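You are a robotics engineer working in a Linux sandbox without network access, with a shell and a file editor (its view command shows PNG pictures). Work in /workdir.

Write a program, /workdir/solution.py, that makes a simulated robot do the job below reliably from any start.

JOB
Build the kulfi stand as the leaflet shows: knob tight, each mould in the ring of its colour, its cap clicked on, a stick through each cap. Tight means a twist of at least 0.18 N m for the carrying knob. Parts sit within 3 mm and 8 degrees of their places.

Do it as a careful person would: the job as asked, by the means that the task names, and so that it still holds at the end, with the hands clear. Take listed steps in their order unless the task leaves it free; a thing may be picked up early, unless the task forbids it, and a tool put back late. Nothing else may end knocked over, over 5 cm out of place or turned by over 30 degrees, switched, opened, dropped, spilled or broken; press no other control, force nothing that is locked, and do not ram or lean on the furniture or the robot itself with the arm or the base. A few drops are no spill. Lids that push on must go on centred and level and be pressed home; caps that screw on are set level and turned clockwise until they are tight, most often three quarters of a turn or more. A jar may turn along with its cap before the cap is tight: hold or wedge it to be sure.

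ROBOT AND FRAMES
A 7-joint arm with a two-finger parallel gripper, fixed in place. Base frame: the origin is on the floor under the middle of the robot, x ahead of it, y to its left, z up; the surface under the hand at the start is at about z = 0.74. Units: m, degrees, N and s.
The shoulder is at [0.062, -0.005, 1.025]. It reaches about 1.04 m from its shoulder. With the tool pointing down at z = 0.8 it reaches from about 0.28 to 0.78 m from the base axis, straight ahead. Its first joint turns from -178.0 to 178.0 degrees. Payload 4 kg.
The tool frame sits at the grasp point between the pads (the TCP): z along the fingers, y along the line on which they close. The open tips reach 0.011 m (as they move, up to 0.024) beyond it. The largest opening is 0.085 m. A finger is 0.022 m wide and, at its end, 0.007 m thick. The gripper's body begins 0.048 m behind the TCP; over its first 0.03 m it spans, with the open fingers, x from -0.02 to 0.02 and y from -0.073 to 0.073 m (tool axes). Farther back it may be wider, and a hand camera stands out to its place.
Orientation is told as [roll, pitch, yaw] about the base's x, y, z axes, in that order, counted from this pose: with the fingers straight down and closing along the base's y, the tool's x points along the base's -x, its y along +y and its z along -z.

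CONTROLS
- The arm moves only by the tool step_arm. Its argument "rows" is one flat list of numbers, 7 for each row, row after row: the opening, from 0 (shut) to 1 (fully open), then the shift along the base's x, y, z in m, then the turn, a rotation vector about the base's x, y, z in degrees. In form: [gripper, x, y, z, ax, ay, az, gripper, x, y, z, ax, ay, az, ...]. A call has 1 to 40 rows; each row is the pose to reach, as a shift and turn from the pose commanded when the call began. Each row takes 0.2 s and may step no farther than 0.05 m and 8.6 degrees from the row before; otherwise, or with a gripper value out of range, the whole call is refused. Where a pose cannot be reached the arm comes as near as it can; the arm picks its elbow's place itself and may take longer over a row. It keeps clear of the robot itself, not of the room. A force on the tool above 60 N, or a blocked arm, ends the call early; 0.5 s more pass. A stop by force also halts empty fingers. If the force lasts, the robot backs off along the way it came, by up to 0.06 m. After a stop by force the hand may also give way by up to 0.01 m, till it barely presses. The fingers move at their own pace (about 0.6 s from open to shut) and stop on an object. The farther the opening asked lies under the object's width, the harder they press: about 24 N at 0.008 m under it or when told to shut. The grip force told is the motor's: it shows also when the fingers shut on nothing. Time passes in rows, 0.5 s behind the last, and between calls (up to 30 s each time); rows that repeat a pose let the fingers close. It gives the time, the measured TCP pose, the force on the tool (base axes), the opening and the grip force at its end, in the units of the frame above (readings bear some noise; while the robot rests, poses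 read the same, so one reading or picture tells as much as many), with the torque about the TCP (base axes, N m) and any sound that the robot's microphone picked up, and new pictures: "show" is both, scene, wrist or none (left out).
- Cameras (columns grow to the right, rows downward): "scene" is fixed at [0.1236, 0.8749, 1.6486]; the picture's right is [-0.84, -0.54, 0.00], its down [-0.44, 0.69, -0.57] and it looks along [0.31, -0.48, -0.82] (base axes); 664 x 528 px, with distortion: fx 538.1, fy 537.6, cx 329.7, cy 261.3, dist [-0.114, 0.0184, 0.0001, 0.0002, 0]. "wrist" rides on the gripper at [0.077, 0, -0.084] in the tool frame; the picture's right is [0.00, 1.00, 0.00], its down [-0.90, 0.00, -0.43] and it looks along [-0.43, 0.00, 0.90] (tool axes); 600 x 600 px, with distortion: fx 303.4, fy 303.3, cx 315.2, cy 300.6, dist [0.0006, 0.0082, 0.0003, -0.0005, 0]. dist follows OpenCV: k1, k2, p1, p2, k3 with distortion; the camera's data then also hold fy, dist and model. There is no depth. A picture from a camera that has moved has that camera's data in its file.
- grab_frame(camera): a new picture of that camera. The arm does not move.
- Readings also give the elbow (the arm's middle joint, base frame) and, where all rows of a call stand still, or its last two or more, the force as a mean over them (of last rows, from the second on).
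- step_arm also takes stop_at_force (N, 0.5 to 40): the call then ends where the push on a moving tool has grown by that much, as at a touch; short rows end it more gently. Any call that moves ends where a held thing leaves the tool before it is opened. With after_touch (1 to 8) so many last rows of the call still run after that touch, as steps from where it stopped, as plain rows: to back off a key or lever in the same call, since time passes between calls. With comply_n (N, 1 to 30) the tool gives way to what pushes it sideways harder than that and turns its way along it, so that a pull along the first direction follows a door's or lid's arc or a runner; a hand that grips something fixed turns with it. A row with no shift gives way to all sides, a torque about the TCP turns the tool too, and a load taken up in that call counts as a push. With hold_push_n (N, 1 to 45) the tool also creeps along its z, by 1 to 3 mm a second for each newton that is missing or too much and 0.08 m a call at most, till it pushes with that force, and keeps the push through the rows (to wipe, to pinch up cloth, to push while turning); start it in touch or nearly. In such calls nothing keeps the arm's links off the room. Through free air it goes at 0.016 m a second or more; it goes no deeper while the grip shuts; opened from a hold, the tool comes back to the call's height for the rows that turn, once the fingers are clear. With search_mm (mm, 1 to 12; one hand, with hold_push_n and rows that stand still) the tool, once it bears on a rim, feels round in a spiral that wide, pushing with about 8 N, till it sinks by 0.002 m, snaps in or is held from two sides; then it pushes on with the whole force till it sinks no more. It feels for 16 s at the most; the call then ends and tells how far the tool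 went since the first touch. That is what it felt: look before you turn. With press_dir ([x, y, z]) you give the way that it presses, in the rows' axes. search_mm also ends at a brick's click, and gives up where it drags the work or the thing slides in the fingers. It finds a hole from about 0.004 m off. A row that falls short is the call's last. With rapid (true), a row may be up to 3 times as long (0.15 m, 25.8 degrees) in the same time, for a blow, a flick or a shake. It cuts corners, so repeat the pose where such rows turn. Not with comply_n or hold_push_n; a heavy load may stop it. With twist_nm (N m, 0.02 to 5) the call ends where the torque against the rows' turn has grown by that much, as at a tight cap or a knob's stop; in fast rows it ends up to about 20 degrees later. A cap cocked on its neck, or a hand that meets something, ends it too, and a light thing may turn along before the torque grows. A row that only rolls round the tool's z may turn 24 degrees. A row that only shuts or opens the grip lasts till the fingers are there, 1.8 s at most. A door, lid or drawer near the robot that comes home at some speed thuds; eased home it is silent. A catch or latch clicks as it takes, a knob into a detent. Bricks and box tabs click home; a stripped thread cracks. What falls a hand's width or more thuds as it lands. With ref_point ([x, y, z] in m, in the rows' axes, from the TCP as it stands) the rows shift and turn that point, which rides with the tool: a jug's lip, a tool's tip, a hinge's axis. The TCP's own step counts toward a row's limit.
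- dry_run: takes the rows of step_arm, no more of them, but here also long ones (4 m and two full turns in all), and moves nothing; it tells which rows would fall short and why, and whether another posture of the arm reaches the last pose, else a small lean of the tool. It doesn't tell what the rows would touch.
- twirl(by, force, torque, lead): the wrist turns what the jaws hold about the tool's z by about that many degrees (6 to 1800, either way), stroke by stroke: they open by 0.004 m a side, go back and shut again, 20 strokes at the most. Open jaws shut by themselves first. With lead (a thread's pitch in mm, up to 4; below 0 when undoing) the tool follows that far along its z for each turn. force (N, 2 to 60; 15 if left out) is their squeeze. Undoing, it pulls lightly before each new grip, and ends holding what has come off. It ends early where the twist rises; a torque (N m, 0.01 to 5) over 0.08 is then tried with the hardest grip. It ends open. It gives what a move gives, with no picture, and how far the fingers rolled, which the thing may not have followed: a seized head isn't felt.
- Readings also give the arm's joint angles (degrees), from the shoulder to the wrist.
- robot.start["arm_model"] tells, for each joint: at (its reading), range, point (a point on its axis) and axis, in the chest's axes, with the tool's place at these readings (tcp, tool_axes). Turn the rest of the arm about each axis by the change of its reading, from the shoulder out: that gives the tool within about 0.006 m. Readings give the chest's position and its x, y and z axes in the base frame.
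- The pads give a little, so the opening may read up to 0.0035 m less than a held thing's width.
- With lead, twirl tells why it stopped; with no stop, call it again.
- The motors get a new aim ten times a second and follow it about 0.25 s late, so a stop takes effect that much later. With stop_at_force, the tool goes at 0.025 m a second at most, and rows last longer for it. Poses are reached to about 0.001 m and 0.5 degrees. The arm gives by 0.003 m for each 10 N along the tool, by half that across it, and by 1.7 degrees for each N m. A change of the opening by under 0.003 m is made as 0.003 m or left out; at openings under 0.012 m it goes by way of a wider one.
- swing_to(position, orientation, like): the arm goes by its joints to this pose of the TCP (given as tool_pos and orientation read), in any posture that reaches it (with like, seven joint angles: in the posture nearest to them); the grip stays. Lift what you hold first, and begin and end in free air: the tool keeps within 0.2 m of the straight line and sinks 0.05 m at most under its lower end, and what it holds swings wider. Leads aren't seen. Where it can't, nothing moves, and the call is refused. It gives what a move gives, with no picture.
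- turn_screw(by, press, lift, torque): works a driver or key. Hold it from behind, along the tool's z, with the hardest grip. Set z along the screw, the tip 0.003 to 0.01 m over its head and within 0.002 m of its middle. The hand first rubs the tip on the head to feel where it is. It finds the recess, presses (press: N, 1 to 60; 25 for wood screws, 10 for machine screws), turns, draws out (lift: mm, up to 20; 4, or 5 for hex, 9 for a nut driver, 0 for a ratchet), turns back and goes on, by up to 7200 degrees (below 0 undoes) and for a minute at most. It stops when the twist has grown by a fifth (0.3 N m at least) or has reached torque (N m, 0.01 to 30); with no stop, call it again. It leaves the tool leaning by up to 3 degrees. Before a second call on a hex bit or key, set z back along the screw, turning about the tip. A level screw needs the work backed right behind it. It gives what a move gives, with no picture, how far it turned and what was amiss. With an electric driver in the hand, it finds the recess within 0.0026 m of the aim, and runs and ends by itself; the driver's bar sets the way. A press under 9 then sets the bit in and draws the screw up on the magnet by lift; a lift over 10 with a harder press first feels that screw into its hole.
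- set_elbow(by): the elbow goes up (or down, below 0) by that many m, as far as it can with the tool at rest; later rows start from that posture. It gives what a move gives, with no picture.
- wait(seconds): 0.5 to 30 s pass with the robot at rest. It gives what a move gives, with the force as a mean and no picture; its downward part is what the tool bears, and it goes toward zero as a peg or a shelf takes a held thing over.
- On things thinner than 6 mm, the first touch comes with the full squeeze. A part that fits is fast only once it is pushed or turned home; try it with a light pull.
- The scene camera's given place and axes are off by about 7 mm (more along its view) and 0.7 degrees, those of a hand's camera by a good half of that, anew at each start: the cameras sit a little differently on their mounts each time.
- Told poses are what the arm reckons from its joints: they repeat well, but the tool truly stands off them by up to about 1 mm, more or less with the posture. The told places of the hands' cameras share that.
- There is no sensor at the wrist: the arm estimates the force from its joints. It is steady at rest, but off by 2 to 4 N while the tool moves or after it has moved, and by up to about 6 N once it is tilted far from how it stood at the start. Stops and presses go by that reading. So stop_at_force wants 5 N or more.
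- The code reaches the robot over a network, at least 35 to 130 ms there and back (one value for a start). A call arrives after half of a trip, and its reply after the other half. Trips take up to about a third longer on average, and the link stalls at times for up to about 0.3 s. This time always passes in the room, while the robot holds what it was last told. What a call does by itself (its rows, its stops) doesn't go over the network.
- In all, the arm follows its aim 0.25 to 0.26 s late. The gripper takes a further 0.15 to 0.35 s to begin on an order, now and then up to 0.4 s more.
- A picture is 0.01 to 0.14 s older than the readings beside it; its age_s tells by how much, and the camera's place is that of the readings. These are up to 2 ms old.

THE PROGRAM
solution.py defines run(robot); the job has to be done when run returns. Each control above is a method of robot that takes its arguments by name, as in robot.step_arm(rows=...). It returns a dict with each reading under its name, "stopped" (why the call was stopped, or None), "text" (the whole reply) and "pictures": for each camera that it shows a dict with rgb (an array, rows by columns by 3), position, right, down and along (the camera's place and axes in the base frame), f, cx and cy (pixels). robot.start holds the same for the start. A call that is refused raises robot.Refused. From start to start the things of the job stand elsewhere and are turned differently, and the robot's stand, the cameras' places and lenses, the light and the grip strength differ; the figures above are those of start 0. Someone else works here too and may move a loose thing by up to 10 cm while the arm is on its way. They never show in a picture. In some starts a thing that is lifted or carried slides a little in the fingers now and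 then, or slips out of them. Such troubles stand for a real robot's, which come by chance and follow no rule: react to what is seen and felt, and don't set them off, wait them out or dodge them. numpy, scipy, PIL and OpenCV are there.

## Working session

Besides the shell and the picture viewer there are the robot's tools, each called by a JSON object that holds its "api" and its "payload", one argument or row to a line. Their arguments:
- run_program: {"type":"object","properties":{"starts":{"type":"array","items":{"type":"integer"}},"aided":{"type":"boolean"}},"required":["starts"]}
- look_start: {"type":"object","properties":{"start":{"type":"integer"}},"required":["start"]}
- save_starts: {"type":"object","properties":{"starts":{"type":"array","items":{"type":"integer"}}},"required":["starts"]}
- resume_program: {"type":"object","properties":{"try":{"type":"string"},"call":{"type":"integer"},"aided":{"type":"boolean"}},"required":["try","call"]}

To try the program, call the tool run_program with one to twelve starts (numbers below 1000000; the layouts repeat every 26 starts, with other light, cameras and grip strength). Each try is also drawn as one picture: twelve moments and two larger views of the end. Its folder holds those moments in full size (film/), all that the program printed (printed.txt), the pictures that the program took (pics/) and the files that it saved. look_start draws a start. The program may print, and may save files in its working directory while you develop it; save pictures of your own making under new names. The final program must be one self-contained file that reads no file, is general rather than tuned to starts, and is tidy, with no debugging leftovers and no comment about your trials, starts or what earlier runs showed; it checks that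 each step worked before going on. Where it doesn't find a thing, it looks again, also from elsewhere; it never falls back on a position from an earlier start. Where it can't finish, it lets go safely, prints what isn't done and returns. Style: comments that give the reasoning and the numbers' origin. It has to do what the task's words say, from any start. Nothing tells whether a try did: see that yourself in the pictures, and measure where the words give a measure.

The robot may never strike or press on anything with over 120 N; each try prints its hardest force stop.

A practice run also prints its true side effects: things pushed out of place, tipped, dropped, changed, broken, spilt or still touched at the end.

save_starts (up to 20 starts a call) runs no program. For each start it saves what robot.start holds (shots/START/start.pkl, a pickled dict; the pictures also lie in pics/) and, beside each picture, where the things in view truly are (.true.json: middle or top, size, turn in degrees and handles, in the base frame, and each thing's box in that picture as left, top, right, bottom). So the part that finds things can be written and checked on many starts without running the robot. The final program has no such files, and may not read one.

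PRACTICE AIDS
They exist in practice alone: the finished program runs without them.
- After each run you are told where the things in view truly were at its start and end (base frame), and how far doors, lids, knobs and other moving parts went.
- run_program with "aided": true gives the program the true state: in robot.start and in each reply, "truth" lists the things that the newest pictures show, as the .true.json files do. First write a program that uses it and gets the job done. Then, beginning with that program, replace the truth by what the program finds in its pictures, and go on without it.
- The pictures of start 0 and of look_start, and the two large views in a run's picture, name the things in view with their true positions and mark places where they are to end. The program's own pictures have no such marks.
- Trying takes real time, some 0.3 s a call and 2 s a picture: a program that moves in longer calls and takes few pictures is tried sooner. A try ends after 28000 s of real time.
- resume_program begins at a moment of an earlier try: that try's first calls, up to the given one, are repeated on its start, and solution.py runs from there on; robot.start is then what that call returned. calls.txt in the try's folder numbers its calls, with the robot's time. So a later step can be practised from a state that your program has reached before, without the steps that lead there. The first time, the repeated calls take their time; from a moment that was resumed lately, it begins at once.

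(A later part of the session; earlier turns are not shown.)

```bash
cd /workdir && cat src/90_build.py | sed -n 1,420p
```

```text
# ---------------------------------------------------------------- handling a part

TOUCH = 7.0  # N; the force reading is off by up to 4 N while the arm moves
NUDGE = 12.0  # N; gets a part past the rubbing of a close fit
SQUEEZE = 10 * MM  # the opening asked lies this far under a part's width; the full force comes at 8 mm


class Handler(Scout):
    """Picks parts up, keeps track of them in the fingers and sets them down."""

    def __init__(self, robot):
        super().__init__(robot)
        self.grip_width = None
        self.gripped = None  # the held part's pose when it was taken, or when it was last seen to have slid
        self.taken_at = None  # the tool's pose then

    def approach(self, part, tool, opening):
        """Takes two close looks on the way to a pose at the part, the last with the fingertips just above it.

        Returns that pose as it has to be after these looks, and how far above it the tool stands.
        """
        scene, views, relative = self.scene, [], inverse(part.pose) @ tool
        tips = apply(tool, hand_at(opening).corners[:2])[..., 2].min()
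        clear = min(apply(part.pose, part.shape.surface)[:, 2].max() - tips + 5 * MM, 45 * MM)
        self.planner.note_attempt(tool, opening)
        for height in (clear + 55 * MM, clear):
            target = self.kin.drawn_in(shifted(part.pose @ relative, height * Z))
            if views:
                self.arm.line(target, 0.02)
            else:
                self.travel(target, opening)
            views.append(self.look())
            scene.close_fit(part, views)
            scene.confirm(self.view)
            if any(place is not None for place in scene.lost.values()):
                self.planner.strike_attempt()
                raise Setback("something has been moved")
        return part.pose @ relative, clear

    def take(self, part, move):
        arm, scene = self.arm, self.scene
        target, clear = self.approach(part, move.start @ move.tool, move.opening)
        if (gap(target, move.start @ move.tool)[1] > 2
                and Room(scene, [part]).of_hand(shifted(target, 2 * MM * Z), move.opening) < 0):
            raise Setback(f"the {part.name} lies otherwise than the grip was planned for")
        arm.through([shifted(target, height * Z) for height in (clear, 4 * MM, 2 * MM, 0)], 4 * MM, stop_at_force=TOUCH)
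        log('at grasp', part, target)
        if gap(arm.tool, target)[0] > 3.5 * MM:
            arm.rise(clear)
            scene.lose(part)
            raise Setback(f"the fingers met something on the way to the {part.name}")
        if part.shape is STICK and part.tilt > 80:
            # The tips have to get below its middle, 2.7 mm up. The camera is too coarse for that: feel for the floor.
            arm.line(shifted(target, -5 * MM * Z), 1 * MM, stop_at_force=TOUCH)
            arm.line(shifted(arm.tool, -0.5 * MM * Z))
        self.held = part.at(inverse(arm.tool) @ target @ inverse(move.tool))
        self.gripped, self.grip_width, self.taken_at, part.pose = self.held.pose, move.width, arm.tool, None
        self.squeeze()
        log('closed', part)

    def lift(self, part):
        arm, start = self.arm, self.arm.aim
        most = self.scene.headroom(*self.carried(start)) / 2
        way = [self.kin.drawn_in(shifted(start, min(height * MM, most) * Z)) for height in (2, 6, 14, 26, 40)]
        if not arm.through(way, stop_at_force=10) and not arm.line(way[-1], stop_at_force=10):  # the stand weighs 13 N
            arm.line(start, stop_at_force=TOUCH)
            self.let_go(part)
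            self.scene.lose(part)
            raise Setback(f"the {part.name} is caught")
        self.check_grip()
        self.planner.strike_attempt()

    def squeeze(self):
        self.arm.grip(self.grip_width - SQUEEZE)
        self.check_grip()

    def holding(self):
        """The opening reads up to 3.5 mm less than a held part's width."""
        return self.held is not None and -3.9 * MM < self.arm.width - self.grip_width < 4 * MM

    def check_grip(self):
        if not self.holding():
            raise Setback(f"the {self.held.name} is not in the fingers")

    def sight_held(self):
        """Measures where the part sits in the fingers. It can slide and swivel, but not leave the pads' plane."""
        view = self.look()
        self.check_grip()
        part = self.held.at(view.tool @ self.gripped)
        axes = part.pose[:3, :3] @ turn(Z, heading(part.pose[:3, :3].T @ view.tool[:3, 1]) - 90)
        spin = {DISH: 0.3, PLATE: 2}.get(part.shape, 0)  # the pads square the dish's boss
        pivot = apply(view.tool, (6 if part.shape is STICK else 15) * MM * Z)  # where the pads bear
        how = {"axes": axes, "pivot": pivot}
        if part.shape is STICK:
            by_its_top = norm(apply(self.gripped, STICK.height * Z)) < 20 * MM  # if not, it is only to be laid down
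            for _ in range(2 * by_its_top):  # slide and swivel each shift the other's reading a little
                part = Fit(part, [view], (0, 0.5, 0, 0.7, 0, 0), **how).part
                part.pose = shifted(part.pose, stick_slide(part, view) * part.pose[:3, 2])
                part.pose = turned_about(part.pose, pivot, turn(view.tool[:3, 1], stick_swivel(part, view, pivot)))
            log('held', Fit(part, [view], (0, 0, 0, 0, 0, 0)))
        else:
            fit = track(part, [view], (1, 0.5, 0.4, 0.7, 1.5, spin), (3, 0.5, 4.5, 0.7, 7, 2 * spin), **how)
            if fit.support < 0.4 and not part.shape.keyed:  # a touch can swivel a round part far
                swung = max((Fit(part.at(turned_about(part.pose, pivot, turn(view.tool[:3, 1], angle))), [view],
                                 (3, 0.5, 3, 0.7, 7, 0), wide=True, **how) for angle in range(-100, 101, 20)),
                            key=lambda other: other.support * (other.seen > 0.3))
                fit = swung if swung.support > max(fit.support + 0.2, 0.5) else fit
            log('held', fit)
            part = fit.part
        self.held.pose = inverse(view.tool) @ part.pose
        distance, angle = gap(self.held.pose, self.gripped)
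        if distance > 5 * MM or angle > 5:
            self.gripped = self.held.pose
        view.hidden_by = [part]
        return view

    def recheck_held(self):
        """The same on the way to a goal. After a slide the hand needs another pose, and maybe another side, there."""
        before, view = self.gripped, self.sight_held()
        if self.gripped is not before:
            raise Setback(f"the {self.held.name} has slid in the fingers")
        return view

    def lower(self, goal, stop, slow, force=TOUCH):
        """Lowers the tool to stop above goal, slowly round the heights in slow. Returns the height that it got to."""
        heights = [self.arm.aim[2, 3] - goal[2, 3]]
        while heights[-1] > stop:  # a stop comes 0.25 s late: at 1 mm a row that adds 4 N
            step = np.clip(np.abs(heights[-1] - np.array(slow)).min() - 3 * MM, 1 * MM, 5 * MM)
            heights.append(max(heights[-1] - step, stop))
        self.arm.through([shifted(goal, height * Z) for height in heights], 5 * MM, stop_at_force=force)
        log('lowered', stop / MM, (self.arm.tool[:3, 3] - goal[:3, 3]) / MM)
        self.check_grip()
        return self.arm.tool[2, 3] - goal[2, 3]

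    def let_go(self, part):
        """Opens, and draws the fingertips up past the part's top."""
        arm = self.arm
        arm.ease()
        part.pose, self.held = arm.tool @ self.held.pose, None
        arm.grip(self.grip_width + LET_GO)
        tips = apply(arm.tool, hand_at(self.grip_width).corners[:2])[..., 2].min()
        arm.rise(apply(part.pose, part.shape.surface)[:, 2].max() - tips + 25 * MM)

    def put_down(self, part):
        """Sets the held part on free table or, failing that, where it came from."""
        rests = self.planner.rests(self.held.at(self.taken_at @ self.held.pose))
        goal = self.planner.best_goal(self.held, self.grip_width, rests, REST_RISE)
        if goal is None:
            goal = self.taken_at @ self.held.pose
        self.travel(shifted(goal @ inverse(self.held.pose), REST_RISE * Z))
        self.recheck_held()
        target = goal @ inverse(self.held.pose)
        self.arm.line(shifted(target, 15 * MM * Z))
        tipping = part.shape is CAP and 10 < part.at(goal).tilt < 90
        self.lower(target, 0 if tipping else -4 * MM, [0])
        self.let_go(part)
        part.pose = goal
        if tipping:
            self.scene.lose(part)

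    def carry_stand(self, shift):
        """Shifts the stand, just clear of the table, by its knob or, until that is on, by the end of its post."""
        arm, scene = self.arm, self.scene
        handle = next((part for part in scene.built if part.shape is KNOB), scene.stand)
        tool, width = self.planner.stand_grip(handle, shift), ZONES[handle.shape][0].width * MM
        if tool is None:
            raise Setback("there is no way to grip the stand")
        self.travel(shifted(scene.stand.pose @ tool, 45 * MM * Z), width + 14 * MM)
        scene.follow_stand([self.look()])
        start = scene.stand.pose @ tool
        if arm.through([shifted(start, 30 * MM * Z), start], 4 * MM, stop_at_force=TOUCH):
            arm.grip(width - SQUEEZE)
            log('text', 'stand gripped', (arm.tool - start)[:3, 3] / MM)
            arm.rise(12 * MM, 2 * MM)
            log('text', 'stand lifted', (arm.tool - start)[:3, 3] / MM)
            arm.line(shifted(arm.aim, shift), 5 * MM, stop_at_force=NUDGE)
            log('text', 'stand carried', (arm.tool - start)[:3, 3] / MM, shift / MM)
            shift = (arm.aim - start)[:3, 3] * [1, 1, 0]
            arm.line(shifted(start, shift - 4 * MM * Z), 1.5 * MM, stop_at_force=TOUCH)
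            log('text', 'stand down', (arm.tool - start)[:3, 3] / MM)
            arm.ease()
            arm.grip(width + 14 * MM)
            scene.move_built(pose(shift))
            scene.put_aside += shift
        arm.rise(45 * MM)
        scene.follow_stand([self.look()])


# ---------------------------------------------------------------- the job

TIGHT = 0.18  # N m, as the job asks
TRIES = 10  # for each part
PITCH = 1.25 * MM  # of the post's thread, M8
ENTERED = 2.3 * MM  # how far the knob or a cap has to be past its gate before it is turned or pressed


class Builder(Handler):

    def __init__(self, robot):
        super().__init__(robot)
        self.fastened = set()  # what has been pushed, pressed or screwed home
        self.goes = 0  # how often the held part may still be offered to its seat in this grip

    def vantage(self, hover, carrier):
        """A pose near the hover from which the held part hides little of its carrier."""
        back = -unit((hover[:3, :3] @ (self.mount.true[:3, 3] - self.held.middle)) * [1, 1, 0])
        room, sights = Room(self.scene), []
        for offset in (0, 0.03, 0.06, 0.09, 0.11):
            view = copy.copy(self.view)
            tool = self.kin.drawn_in(shifted(hover, 22 * MM * Z + offset * back))
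            view.told, view.width, view.maps = tool @ self.mount.told, self.grip_width, {}
            view.masked, view.hidden_by = [], self.carried(tool)
            edges = apply(carrier.pose, carrier.shape.edges(apply(inverse(carrier.pose), view.eye))[0])
            least = min(room.of_hand(tool, self.grip_width), room.of_part(self.held.shape, tool @ self.held.pose))
            if offset == 0 or least > 10 * MM:
                sights.append((offset - min(in_sight(view, edges).mean(), 0.55), tool))
        return min(sights, key=cost_of)[1]

    def beside_hole(self, hover):
        """A pose near a stick's hover, from which its tip shows against the plain top of the cap."""
        room, sight = Room(self.scene), hover[:3, :3] @ (self.held.pose - self.mount.true)[:3, 3]
        beyond = 28 * MM * (sight / -sight[2] + Z)  # where the line of sight past the tip meets that top
        raised = shifted(hover, 12 * MM * Z + 10 * MM * unit(beyond) - beyond)
        return max((self.kin.drawn_in(shifted(raised, side * MM * hover[:3, 1])) for side in (-14, 14)),
                   key=lambda tool: room.of_hand(tool, self.grip_width) + room.of_part(STICK, tool @ self.held.pose))

    def insert(self, part, spin):
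        """Lines the held part up over its carrier and lowers it past each gate in turn."""
        arm, scene, views, bias = self.arm, self.scene, [], np.zeros(3)
        stick, hover = part.shape is STICK, part.gates[0] + HOVER

        def goal(height=0.0, twist=0):
            seat = seat_of(part) @ spin @ pose(axes=turn(Z, twist))
            return shifted(seat @ inverse(self.held.pose), bias + height * Z)

        def sight():
            if stick:
                self.travel(self.beside_hole(goal(hover)))
            views.append(self.recheck_held())
            scene.follow_stand(views)
            if part.shape in (CAP, STICK):
                scene.follow_mould(part.carrier.carrier if stick else part.carrier, views)

        if not stick:
            self.travel(self.vantage(goal(hover), part.carrier))
            sight()
            self.travel(goal(hover))
        sight()
        for gate, stop in zip(part.gates, [*(part.gates[1:] + 4 * MM), (-9 if stick else -5) * MM]):
            entered = {KNOB: gate - ENTERED, CAP: gate - ENTERED, STICK: 15 * MM}
            past = entered.get(part.shape, max(stop + 2.5 * MM, 4.5 * MM))  # a higher stop means that it has caught
            lowest = stop + 1.5 * MM if stick else -np.inf  # a stick that meets no bottom is not in the mould
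            for way in (0, -1, 1):
                target = goal(0, 3 * way * part.shape.keyed)
                if stick:  # its tip is least certain along the camera's sight
                    target = shifted(target, 2 * MM * way * cross(target[:3, 1], -Z))
                if any(lowest < self.lower(target, stop, [gate, 0], force) < past for force in (TOUCH, NUDGE)):
                    break
                if not stick:  # which would only swivel
                    arm.stay(3, hold_push_n=8, search_mm=4, press_dir=[0, 0, -1])
                    felt = (arm.tool - target)[:3, 3] * [1, 1, 0]
                    log('searched', felt / MM, (arm.tool - target)[2, 3] / MM)
                    arm.ease()
                    if self.lower(shifted(target, felt), stop, [gate, 0]) < past:
                        bias += felt
                        break
                arm.rise(goal(gate + 5 * MM)[2, 3] - arm.aim[2, 3])
                views.clear()
                sight()
            else:
                self.goes -= 2
                if part.shape in (CAP, STICK):
                    self.inspect()
                raise Setback(f"the {part.name} does not go in")

    def tighten(self, part):
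        """Screws the knob down in strokes about the post's axis, to which the hand may be slanted. Returns its twist.

        The torque reading wanders by 0.15 N m while the arm moves, so a stop by it proves nothing. What counts is its
        drop as the fingers open after a stroke: under 0.1 N m for a loose knob, scattered by 0.1 N m for a firm one.
        The pads slip, or the stand turns along, before the thread comes to harm.
        """
        arm, room, start = self.arm, Room(self.scene), self.arm.tool
        axis = apply(start, self.held.middle * [1, 0, 1])
        way_down = max((start @ self.held.pose - seat_of(part))[2, 3], 0)

        def tool_at(angle, turned, push=0.0):
            sunk = min(turned / 360 * PITCH, way_down) + push * arm.GIVE
            return shifted(turned_about(start, axis, turn(Z, angle)), -sunk * Z)

        def free(angle):
            return (self.kin.margin(tool_at(angle, 0)) > -3
                    and room.of_hand(tool_at(angle, np.inf), self.grip_width + LET_GO) > 3 * MM)

        end, begin = ([0, *itertools.takewhile(free, range(step, 41 * step, step))][-1] for step in (-8, 8))
        angle, turned, twists = 0, 0, []
        while begin - end >= 32 and turned < 360 * (way_down / PITCH + 3) and len(twists) < 10:
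            if angle - end < (8 if twists else 32):
                arm.grip(self.grip_width + LET_GO)
                arm.through([tool_at(back, turned) for back in range(angle, begin + 1, 8)], swing=8.2)
                angle = begin
            self.squeeze()
            if not twists:  # while it is loose, as far as the wrist goes
                stroke = range(angle, end, -8)
                arm.through([tool_at(on, turned + angle - on, 2) for on in stroke], swing=8.2, twist_nm=0.2)
                reached = min(stroke, key=lambda on: gap(tool_at(on, 0), arm.tool)[1])
                angle, turned = reached, turned + angle - reached
            # A slow last bit; the push holds the stand against turning along.
            arm.through([tool_at(on, turned, 4) for on in (angle, angle - 8, angle - 8)], swing=3)
            angle, turned, wound = angle - 8, turned + 8, arm.torque[2]
            arm.grip(self.grip_width + LET_GO)
            twists.append(wound - arm.torque[2])
            log('text', 'stroke', turned, angle, round(twists[-1], 2))
            arm.line(tool_at(angle, turned))
            if np.mean(twists) < 0.1:
                twists.clear()
            if len(twists) >= 4 and np.mean(twists[-4:]) > TIGHT + 0.05:
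                return np.mean(twists[-4:])
        return np.mean(twists[2:]) if len(twists) >= 8 else 0.0

    def press(self, clicks):
        """Presses a cap down, 4 N harder each time, until there is one more click. Returns whether it is home.

        A push fit takes 45 N at most, so one that bears more in silence had clicked before, or is seen to sit askew.
        """
        arm, start = self.arm, self.arm.tool
        for _ in range(16):
            if arm.clicks > clicks or arm.force[2] > 48:
                break
            drift = (arm.tool - start)[:3, 3] * [1, 1, 0]  # the loaded arm yields outwards, which would tip the mould
            if not arm.line(shifted(arm.aim, -4 * arm.GIVE * Z - drift), 1.5 * MM):
                break
        log('text', 'pressed', (self.arm.tool - self.arm.aim)[:3, 3] / MM)
        return arm.clicks > clicks or arm.force[2] > 48

    def straighten(self, cap):
        """Stands a tipped mould upright in its ring again by its cap, turned as far as gives the hand room."""
        scene, now = self.scene, self.arm.tool @ self.held.pose
        sticks = [part for part in scene.loose() if part.carrier is cap and norm(part.middle - now[:3, 3]) < 10 * MM]
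        cap.carrier.pose = seat_of(cap.carrier)
        for stick in sticks:
            stick.pose = seat_of(cap) @ stick.seat
        seats = [(gap(seat, now)[1] / 10, seat) for _, seat in self.planner.seats(cap)]
        seat = self.planner.best_goal(self.held, self.grip_width, seats, 5 * MM)
        if seat is not None:
            target = seat @ inverse(self.held.pose)
            if self.arm.line(shifted(target, 5 * MM * Z), 2 * MM, swing=3, stop_at_force=NUDGE):
                self.lower(target, -5 * MM, [0])
        self.let_go(cap)
        cap.pose = seat_of(cap)
        scene.built += [cap, *sticks]
        self.inspect()

    def advance(self, part):
        """Brings the part one move nearer to being in its place."""
        scene, planner, clicks = self.scene, self.planner, self.arm.clicks
        if self.held is None:
            move, final = planner.next_move(part)
            log('move', part, move, final)
            tipped = part in self.fastened and part.carrier.tilt > 5
            stray = not (part.shape.keyed or stands_in_holder(part) or is_set_on(part) or tipped)
            shift = planner.way_for_stand(part) if move.cost > HEMMED_IN and stray and part in scene.checked else None
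            if shift is not None:
                scene.lose(part)  # it may roll once the stand is gone
                self.carry_stand(shift)
                return
            if move is NO_MOVE:
                scene.lose(part)
                raise Setback(f"there was no way to grip the {part.name}")
            started = part.shape in (KNOB, CAP) and is_set_on(part)  # lifting it might lift what it is on
            self.take(part, move)
            if tipped:
                self.straighten(part)
                return
            if started:
                self.finish(part, np.eye(4), clicks)
                return
            self.lift(part)
            self.goes = 5 * final
        else:
            self.sight_held()
        self.goes -= 1
        seat = None
        if self.goes >= 0 and part.carrier in scene.built:
            seat = planner.best_goal(self.held, self.grip_width, planner.seats(part), part.gates[0] + HOVER)
        if seat is None:
            self.put_down(part)
            return
        spin = inverse(seat_of(part)) @ seat
        self.insert(part, spin)
        self.finish(part, spin, clicks)

    def finish(self, part, spin, clicks):
        """Fastens a part that has been set on, lets it go and looks at it."""
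        scene = self.scene
        if part.shape is KNOB and (twist := self.tighten(part)) > TIGHT:
            print(f"The knob is tightened to {twist:.2f} N m.")
            self.fastened.add(part)
        elif part.shape is CAP and self.press(clicks):
            self.fastened.add(part)
        self.let_go(part)
        part.pose = seat_of(part) @ spin
        views = [self.look()]
        scene.follow_stand(views, [part])
        if part.shape is CAP and part in self.fastened:  # the press has also squared the mould in its ring
            part.carrier.pose = seat_of(part.carrier)
            part.pose = seat_of(part)
            scene.follow_mould(part.carrier, views, [part])
        scene.check_placed(part, views)

    def in_place(self, part):
        return (part.pose is not None and part.carrier in self.scene.built and off_seat(part) < 3 * MM and part.tilt < 8
                and (part in self.fastened or part.shape not in (KNOB, CAP)))

    def recover(self, part):
        """After a setback: a part that is no longer gripped as planned is let go, and counts as lost."""
        if self.held is not None:
            self.arm.grip(self.grip_width - SQUEEZE)
            if not self.holding():
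                self.grip_width = max(self.grip_width, self.arm.width)
```

```bash
cd /workdir && sed -n 420,520p src/90_build.py; cat src/80_look.py; cat src/65_scene.py
```

```text
                self.grip_width = max(self.grip_width, self.arm.width)
                self.let_go(part)
                self.scene.lose(part)

    def part_in_hand(self):
        return next(part for part in self.scene.parts if part.name == self.held.name)

    def next_part(self, tries, most):
        """The part in the hand, or else the leaflet's next; of a kind, far places come first, while there is room."""
        scene = self.scene
        if self.held is not None:
            return self.part_in_hand() if tries[self.part_in_hand()] < most + 4 else None
        ready = [part for before, part in zip(scene.parts, scene.parts[1:])
                 if part not in scene.built and tries[part] < most
                 and (before if part.carrier is scene.stand else part.carrier) in scene.built]
        return max((part for part in ready if part.shape is ready[0].shape),
                   key=lambda part: self.kin.radius(seat_of(part)[:3, 3]) + 0.01 * bool(tries[part]) - tries[part] // 4,
                   default=None)

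    def assemble(self, most):
        scene, tries = self.scene, collections.Counter()
        while part := self.next_part(tries, most):
            tries[part] += 1
            try:
                self.look_around(part)
                if part in scene.lost:
                    tries[part] += 3
                elif not self.in_place(part):
                    self.advance(part)
                if self.in_place(part) and part not in scene.built:
                    scene.built.append(part)
                    scene.checked.clear()
            except Setback as setback:
                log('SETBACK', str(setback))
                print(f"Setback with the {part.name}: {setback}.")
                self.recover(part)
        for _ in range(3):
            if self.held is None and norm(scene.put_aside) > 20 * MM:
                with contextlib.suppress(Setback):
                    self.look_around(scene.stand)
                    self.carry_stand(-scene.put_aside)

    def inspect(self):
        """Looks at the work from all sides, for a touch can tip a mould in its ring or catch a stick."""
        scene = self.scene
        views = self.circle(scene.stand.middle, 0.07 * (self.held is None))[0]
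        scene.follow_stand(views)
        for part in [part for part in scene.built if part.shape in (MOULD, CAP, STICK)]:
            scene.built.remove(part)
            if part.shape is MOULD:
                scene.follow_mould(part, views, tipped=True)
            elif part.shape is STICK:
                part.pose = part.carrier.pose @ part.seat
                scene.check_placed(part, views)
            if self.in_place(part) or any(cap.carrier is part for cap in self.fastened):  # it is righted by its cap
                scene.built.append(part)

    def build(self):
        self.find_area()
        self.survey()
        self.look_around(self.scene.stand)
        log('surveyed')
        self.assemble(TRIES)
        log('final look')
        self.inspect()
        self.assemble(TRIES // 2)

    def stand_back(self):
        """Sets down anything that is still held, and takes the hand away from the work."""
        if self.held is not None:
            part = self.part_in_hand()
            try:
                self.put_down(part)
            except Setback:
                self.recover(part)
            if self.held is not None:
                self.arm.rise(TABLE_Z - self.arm.aim[2, 3], 3 * MM, stop_at_force=TOUCH)
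                self.let_go(part)
        for _ in range(3):  # a move also ends early when a part that has clung to a pad comes off
            with contextlib.suppress(Setback):
                self.travel(self.rest_pose())
                break


def run(robot):
    builder = Builder(robot)
    for step in (builder.build, builder.stand_back):
        try:
            step()
        except Exception as trouble:  # whatever it is, the hand still has to let go and come away
            log('exc')
            print(f"Stopped: {trouble!r}.")
    undone = [part.name for part in builder.scene.parts if part not in builder.scene.built]
    print(f"Not done: {', '.join(undone)}." if undone else "The kulfi stand is built.")
# ---------------------------------------------------------------- going about and looking

# Viewpoints 0.3 m above the work area: the camera's place (x, y), what it looks at (x, y) and the hand's roll.
# The rolls differ so that calibration can tell the mount's error from the parts' places.
TOUR = (((-0.12, -0.46), (0.05, -0.42), -60), ((-0.12, -0.26), (0.05, -0.22), 60), ((-0.12, -0.06), (0.05, -0.04), -70),
        ((-0.12, 0.14), (0.05, 0.12), 75), ((-0.14, 0.36), (0.0, 0.32), -60), ((0.08, 0.33), (-0.02, 0.33), 0),
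        ((0.08, 0.1), (0.01, 0.1), -60), ((0.08, -0.1), (0.01, -0.12), 60), ((0.08, -0.28), (0.01, -0.29), 0),
        ((0.08, -0.46), (0.01, -0.44), -40))
OUTER_TOUR = (*(((0.1, y), (0.25, y), 0) for y in (-0.25, -0.4, -0.55)), ((0.0, -0.6), (0.0, -0.62), 0),
              *(((-0.22, y), (-0.28, y), 0) for y in (-0.6, -0.4, -0.2, 0.0, 0.2, 0.4, 0.55)),
              ((-0.05, 0.55), (0.05, 0.55), 0), ((0.02, 0.42), (0.15, 0.5), 0))
CIRCLE = tuple((eye, (0, 0), 0) for eye in ((-0.11, -0.1), (0.02, -0.05), (0.02, 0.05), (-0.11, 0.1)))


class Scout:
    """Takes the hand from place to place past all that is known, and keeps the scene up to date."""

    def __init__(self, robot):
        self.arm, self.mount, self.scene = Arm(robot), Mount(), Scene()
        self.kin = self.arm.kin
        self.planner = Planner(self.scene, self.kin)
        self.held = None  # the part in the fingers, with its pose in the tool's frame
        self.view = View(robot.start["pictures"]["wrist"], self.mount, self.arm.width)
        self.mount.note(self.arm.tool, self.view.told)

    def look(self):
        self.arm.stay(show="wrist")  # one row at rest outlasts the picture's age
        self.view = View(self.arm.reply["pictures"]["wrist"], self.mount, round(self.arm.width, 3))
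        self.mount.note(self.arm.tool, self.view.told)
        return self.view

    def carried(self, tool):
        return [] if self.held is None else [self.held.at(tool @ self.held.pose)]

    def travel(self, target, opening=None):
        """Goes to a pose; any new opening is made once the hand has come up."""
        room, width = Room(self.scene), round(self.arm.width, 3)

        def room_at(tool, leaving=False):
            return min([room.of_hand(tool, width if leaving else opening or width)]
                       + [room.of_part(part.shape, part.pose) for part in self.carried(tool)])

        if self.arm.astray():
            log('astray')
            self.arm.through(self.planner.route(self.arm.tool, self.rest_pose(), room_at)[0])
            self.arm.swing(self.rest_pose())
        up, onward = self.planner.route(self.arm.tool, target, room_at)
        if gap(self.arm.tool, up[-1])[0] < 2 * MM or self.arm.through(up):
            self.arm.opening = opening or self.arm.opening
            self.arm.through(onward)
        distance, angle = gap(self.arm.tool, target)
        if distance > 1.6 * MM or angle > 0.9:  # in free air the arm does better, so aim has lost track
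            log('aim off', distance / MM, angle)
            self.arm.aim = self.arm.tool
        if distance > 8 * MM or angle > 4:
            raise Setback(f"the arm stopped short ({self.arm.reply['stopped']})")

    def viewpoint(self, eye, target, roll):
        """The tool's pose for a picture of target from as near to eye, and as nearly so rolled, as the arm can."""
        clear_middle = unit([-0.17 if self.held is None else 0.15, 0, 1])  # of what the hand leaves of the picture
        azimuth = self.kin.azimuth(eye)
        for out, share in sorted(itertools.product(np.arange(-0.45, 0.3, 0.01), (1, 0.8, 0.6, 0.3, 0)),
                                 key=lambda choice: abs(choice[0]) - 0.1 * choice[1]):
            place, axes = eye + out * towards(azimuth), tool_axes(azimuth + share * roll)
            axes = shortest_turn(axes @ clear_middle, unit(target - place)) @ axes
            tool = pose(place - axes @ self.mount.true[:3, 3], axes)
            if self.kin.margin(tool) > 2 and abs(self.kin.joints(tool)[4]) < 80:
                return tool
        return None

    def tour(self, frame, stops):
        views, room = [], Room(self.scene)
        height, opening = (0.3, Arm.FULL_OPENING) if self.held is None else (0.33 + self.held.shape.height, None)
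        for eye, target, roll in stops:
            tool = self.viewpoint(apply(frame, [*eye, height]), apply(frame, [*target, 0]), roll)
            if tool is not None and room.of_hand(tool, Arm.FULL_OPENING) >= FAR:
                self.travel(tool, opening)
                views.append(self.look())
                self.view.masked = self.carried(self.view.tool)
        return views

    def rest_pose(self):
        """Fingers down, in front of the boards and well above the finished stand."""
        return self.kin.from_polar([self.kin.azimuth(self.arm.tool[:3, 3]), 0.48, TABLE_Z + 0.29, 0, 0, 0, 0])

    def find_area(self):
        """Takes up the arm's working posture and finds the boards, by looking round if the fixed camera misses one."""
        self.arm.swing(self.rest_pose())
        area = work_area([View(self.arm.robot.start["pictures"]["scene"])], self.kin)
        if area is None or not 0.3 < area.half[1] < 0.45:  # together the boards span 0.75 m
            views = self.tour(pose([*self.kin.shoulder[:2], TABLE_Z + 0.1]),
                              [(0.5 * towards(way)[:2], 0.58 * towards(way)[:2], 0) for way in range(-120, 121, 24)])
            self.mount.grey = table_grey(views)
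            area = work_area(views, self.kin)
        if area is None:
            raise Setback("the boards with the parts were not found")
        self.scene.area = area

    def survey(self):
        """The first look at everything, which also calibrates the camera."""
        scene = self.scene
        views = self.tour(scene.area.frame, TOUR)
        calibrate_by_hand(views)
        self.mount.grey = table_grey(views)
        scene.area = work_area(views, self.kin) or scene.area
        large = [part for part in scene.parts if part.shape in (STAND, DISH, PLATE, MOULD)]
        scene.locate(large, views, scene.area.grown(0.2))
        calibrate_by_parts(views, scene.others())
        scene.locate([part for part in scene.parts if part.pose is None or part in large], views, scene.area.grown(0.2))
        scene.map_ground(views)
        self.search()
        scene.first_views = views
        for view in views:
            view.maps.clear()

    def search(self):
        """Looks all over the table for the parts that are lost, and checks the others."""
        scene, views = self.scene, []
        for stops in (TOUR, OUTER_TOUR):
            if scene.lost:
                views += self.tour(scene.area.frame, stops)
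                scene.update(views, scene.area.grown(0.3))
                scene.map_ground(views)

    def circle(self, place, height=0.0):
        """Views of a place on the table, or that high above it, from four sides; and the region that they cover."""
        frame = pose([*place[:2], TABLE_Z + height], turn(Z, self.kin.azimuth(place)))
        return self.tour(frame, CIRCLE), Region(frame, (0.16, 0.16))

    def look_around(self, wanted):
        """Looks for the lost parts near where they were, and everywhere if the wanted one or the stand is not there."""
        scene = self.scene
        for part, place in list(scene.lost.items()):
            if part in scene.lost and place is not None:
                log('around', part.name)
                scene.lost[part] = None
                scene.update(*self.circle(place))
                wanted = part if part in scene.lost else wanted
        if wanted in scene.lost or scene.stand in scene.lost:
            self.search()
        if scene.stand in scene.lost:
            raise Setback("the stand was not found")
# ---------------------------------------------------------------- what is known of the scene

class Scene:
    """Where the parts were last seen. A loose part's pose is None while it is held or lost."""

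    def __init__(self):
        self.parts = parts_of_the_job()
        self.stand = self.parts[0]
        self.built = [self.stand]  # the parts that are in their places
        self.lost = dict.fromkeys(self.parts)  # the parts to be looked for, each with where to look first, or None
        self.checked = set()  # those that were seen from several sides just now
        self.put_aside = np.zeros(3)  # how far the hand has carried the stand from its place
        self.holders, self.first_views = [], []
        self.area = self.ground = None

    def others(self, *without):
        names = [part.name for part in without]
        return [part for part in self.parts + self.holders if part.pose is not None and part.name not in names]

    def loose(self):
        return self.others(*self.built, *self.holders)

    def top_disc(self):
        return [part for part in self.built if part.shape.keyed][-1]

    def headroom(self, part):
        """How far a part that has got under the stand's plate can rise."""
        disc = self.top_disc()
        points = apply(inverse(disc.pose) @ part.pose, part.shape.surface)
        top = points[norm(points[:, :2]) < disc.shape.radius + 3 * MM, 2].max(initial=-np.inf)
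        return -top if top < 0 else np.inf

    def move_built(self, motion, newly_in=()):
        """Moves the stand with all that is in it, as far as a thing can move that stays flat on the table."""
        moved = motion @ self.stand.pose
        motion = pose([*moved[:2, 3], TABLE_Z], turn(Z, heading(moved[:3, 0]))) @ inverse(self.stand.pose)
        for part in (*self.built, *newly_in):
            part.pose = motion @ part.pose

    def lose(self, part):
        self.lost[part] = part.middle
        if part not in self.built:
            part.pose = None

    def locate(self, wanted, views, region, fallen=False):
        """Looks for parts in the views, the plainest first, since what is found rules out places for the rest.

        With fallen, they may also lie on the stand, and sticks and spacer on their sides.
        """
        for part in sorted(wanted, key=lambda part: [part.shape is shape for shape in (SPACER, STICK, STAND)]):
            others = [other for other in self.others(part) if not (part.shape is STICK and other.shape is HOLDER)]
            if part is self.stand and len(self.built) > 1:
                top = self.top_disc()
                frame = find(top, views, region, self.others(*self.built), axes=[Z], highest=top.pose[2, 3] + 0.015)
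                if frame is not None:
                    self.move_built(frame @ inverse(top.pose))
            else:
                axes = [Z] if part.shape in (STICK, SPACER) and not fallen else None
                frame = find(part, views, region, others, axes=axes, before=self.first_views)
                if frame is None and fallen and part.carrier in self.built:
                    frame = find_on_carrier(part, views, others)
                    if frame is None and part.shape is not STICK:
                        frame = find(part, views, region, others, highest=TABLE_Z + 0.1)
                part.pose = None if frame is None else self.grounded(part.at(frame), views)
                if frame is not None and part is self.stand:
                    self.move_built(np.eye(4))
            if frame is None:
                self.lost.setdefault(part)
                continue
            self.lost.pop(part, None)
            self.checked.add(part)
            if stands_in_holder(part):
                self.holders = [holder_of(part)] + [holder for holder in self.holders
                                                    if norm(holder.middle - holder_of(part).middle) > 15 * MM]

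    def map_ground(self, views):
        self.ground = Ground(views, self.area.grown((0.27, 0.3)), self.others())
        if len(self.holders) == 4:
            self.ground.boards = np.vstack([self.ground.boards, sockets_beside(self.holders, self.area.frame[:3, 0])])

    def grounded(self, part, views):
        """Where a fit has come out below the table or a board, it is made again with the part resting on that."""
        points = apply(part.pose, part.shape.surface)
        sunk = ((TABLE_Z if self.ground is None else self.ground.floor[self.ground.cell(points)]) - points[:, 2]).max()
        if sunk < 1 * MM:
            return part.pose
        raised, spin = part.at(shifted(part.pose, sunk * Z)), part.shape.keyed or 45 < part.tilt < 135
        log('grounded', part.name, sunk / MM)
        return track(raised, showing(raised, views) or views, (2, 2, 0, 0, 0, 2 * spin), (4, 4, 0, 0, 0, 3 * spin),
                     self.others(part)).pose

    def update(self, views, region):
        """Checks the loose parts that the views show well, and looks for all that are lost."""
        for part in self.loose():
            near, others = showing(part, views), self.others(part)
            fit = settle(part, near, others) if len(near) > 1 else None
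            if fit is not None and holds_up(fit, near, others):
                part.pose = self.grounded(fit.part, views)
                self.checked.add(part)
            elif fit is not None and fit.seen > 1.7 and region.holds(part.middle):
                log('gone', fit, paint_share(fit.part, near, others), part.name)
                self.lose(part)
        self.locate(self.lost, views, region, fallen=True)

    def confirm(self, view):
        """Gives up the loose parts that a view should show plainly, and does not."""
        for part in self.loose():
            if part not in self.checked and norm(part.middle - view.eye) < 0.3 and showing(part, [view]):
                others = self.others(part)
                match = Match.of_part(part, view, 4, others)
                if match.share > 0.7:
                    log('confirm', part, match.support(2.5).mean(), paint_share(part, [view], others))
                    if match.support(2.5).mean() + 0.5 * paint_share(part, [view], others) < 0.55:
                        self.lose(part)

    def close_fit(self, part, views):
        """Refines a loose part's pose from close by. Height and tilt are known well from the survey's wider base."""
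        others = self.others(part)
        tilt, spin = abs(wrap(part.tilt, 90)) > 0.01, part.shape.keyed or 45 < part.tilt < 135
        fit = track(part, views, (1.5, 1.5, 0.5, tilt, tilt, 2 * spin), (5, 5, 0.7, 3 * tilt, 3 * tilt, 6 * spin),
                    others)
        log('close', fit, round(paint_share(fit.part, views, others), 2))
        least = 0.2 if part.shape is STICK else 0.4  # bamboo hardly stands out against a board
        seen, support = fit.evidence(views[-1:])  # it may have been moved since the view before
        if seen < 0.2 or support > least and paint_share(fit.part, views[-1:], others) > 0.2:
            part.pose = fit.pose
        elif part in self.checked:
            self.checked.remove(part)  # it is trusted this once
        else:
            self.lose(part)

    def follow_stand(self, views, newly_in=()):
        """Follows the stand, which any touch may shift. Its turn shows well only once the plate is on."""
        riders = [*self.built[1:], *newly_in]
        turning = any(part.shape is PLATE for part in self.built)
        fit = track(self.stand, views, (1.5, 1.5, 0.3, 0, 0, 1.5 * turning), (6, 6, 0.3, 0, 0, 10 * turning),
                    self.others(self.stand, *riders), riders=riders)
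        log('stand', fit)
        seen, support = fit.evidence(views[-1:])
        if seen > 0.4 and support > 0.3:
            self.move_built(fit.motion, newly_in)
        elif seen > 0.4 and self.stand not in self.checked:
            for part in (self.stand, *newly_in):
                self.lose(part)
            raise Setback("the stand is not where it was")

    def follow_mould(self, mould, views, newly_in=(), tipped=False):
        """A mould, with any cap on it. It has 1 mm of play in its ring, and a knock can tip it by 20 degrees."""
        riders, more = [part for part in (*self.built, *newly_in) if part.carrier is mould], 3 if tipped else 1
        fit = track(mould, views, (0.7, 0.7, 0.2, 0.7, 0.7, 0), more * np.array([1.2, 1.2, 0.5, 3, 3, 0]),
                    self.others(mould, *riders), pivot=apply(mould.pose, mould.gates[0] * Z), riders=riders)
        log('carrier', fit)
        if fit.seen > 0.2 and fit.support > 0.35 and off_seat(fit.part) < more * 3.5 * MM:
            for part in (mould, *riders):
                part.pose = fit.motion @ part.pose

    def check_placed(self, part, views):
        """Looks whether a part that was left on its seat is there, or else near it."""
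        tilt, spin = 1.0 * (part.shape in (MOULD, CAP, STICK)), 1.5 * (part.shape is PLATE)
        fit = track(part, views, (0.7, 0.7, 0.3, tilt, tilt, spin), (1.2, 1.2, 4, 3, 3, spin), self.others(part))
        log('placed', fit, round(off_seat(fit.part) / MM, 1))
        if fit.support < 0.3:
            self.lose(part)
        elif tilt or off_seat(fit.part) > 3 * MM:
            part.pose = fit.pose
        else:  # the post holds it better than it can be seen
            part.pose = part.pose @ pose(axes=turn(Z, fit.change[5]))


class Room:
    """How much room the hand, and what it holds, has among the things of the scene."""

    def __init__(self, scene, without=(), touched=None):
        things = [apply(part.pose, part.shape.surface) for part in scene.others(*without)]
        self.things, self.floor = np.vstack([np.zeros((0, 3)), *things]), np.zeros((0, 3))
        if scene.ground is not None:
            self.things, self.floor = np.vstack([self.things, scene.ground.clutter]), scene.ground.boards
        if touched is not None:  # the pads may come as near to the part they grip as to the floor
            self.floor = np.vstack([self.floor, apply(touched.pose, touched.shape.surface)])

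    def of_hand(self, tool, width):
        hand, back = hand_at(width), inverse(tool)
        corners = apply(tool, hand.corners)

        def distances(points):
            return hand.distances(apply(back, points[within(points, corners.reshape(-1, 3), FAR)]))

        over_floor = np.minimum(distances(self.floor), corners[..., 2].min(1) - TABLE_Z)
        if over_floor[:2].min() < 0.2 * MM or over_floor[2:].min() < 2 * MM:
            return -MM
        return distances(self.things).min()

    def of_part(self, shape, frame):
        points = apply(frame, shape.surface)
        near = np.vstack([cloud[within(cloud, points, FAR)] for cloud in (self.things, self.floor)])
        return min(shape.distance(apply(inverse(frame), near)).min(initial=FAR), points[:, 2].min() - TABLE_Z)
```

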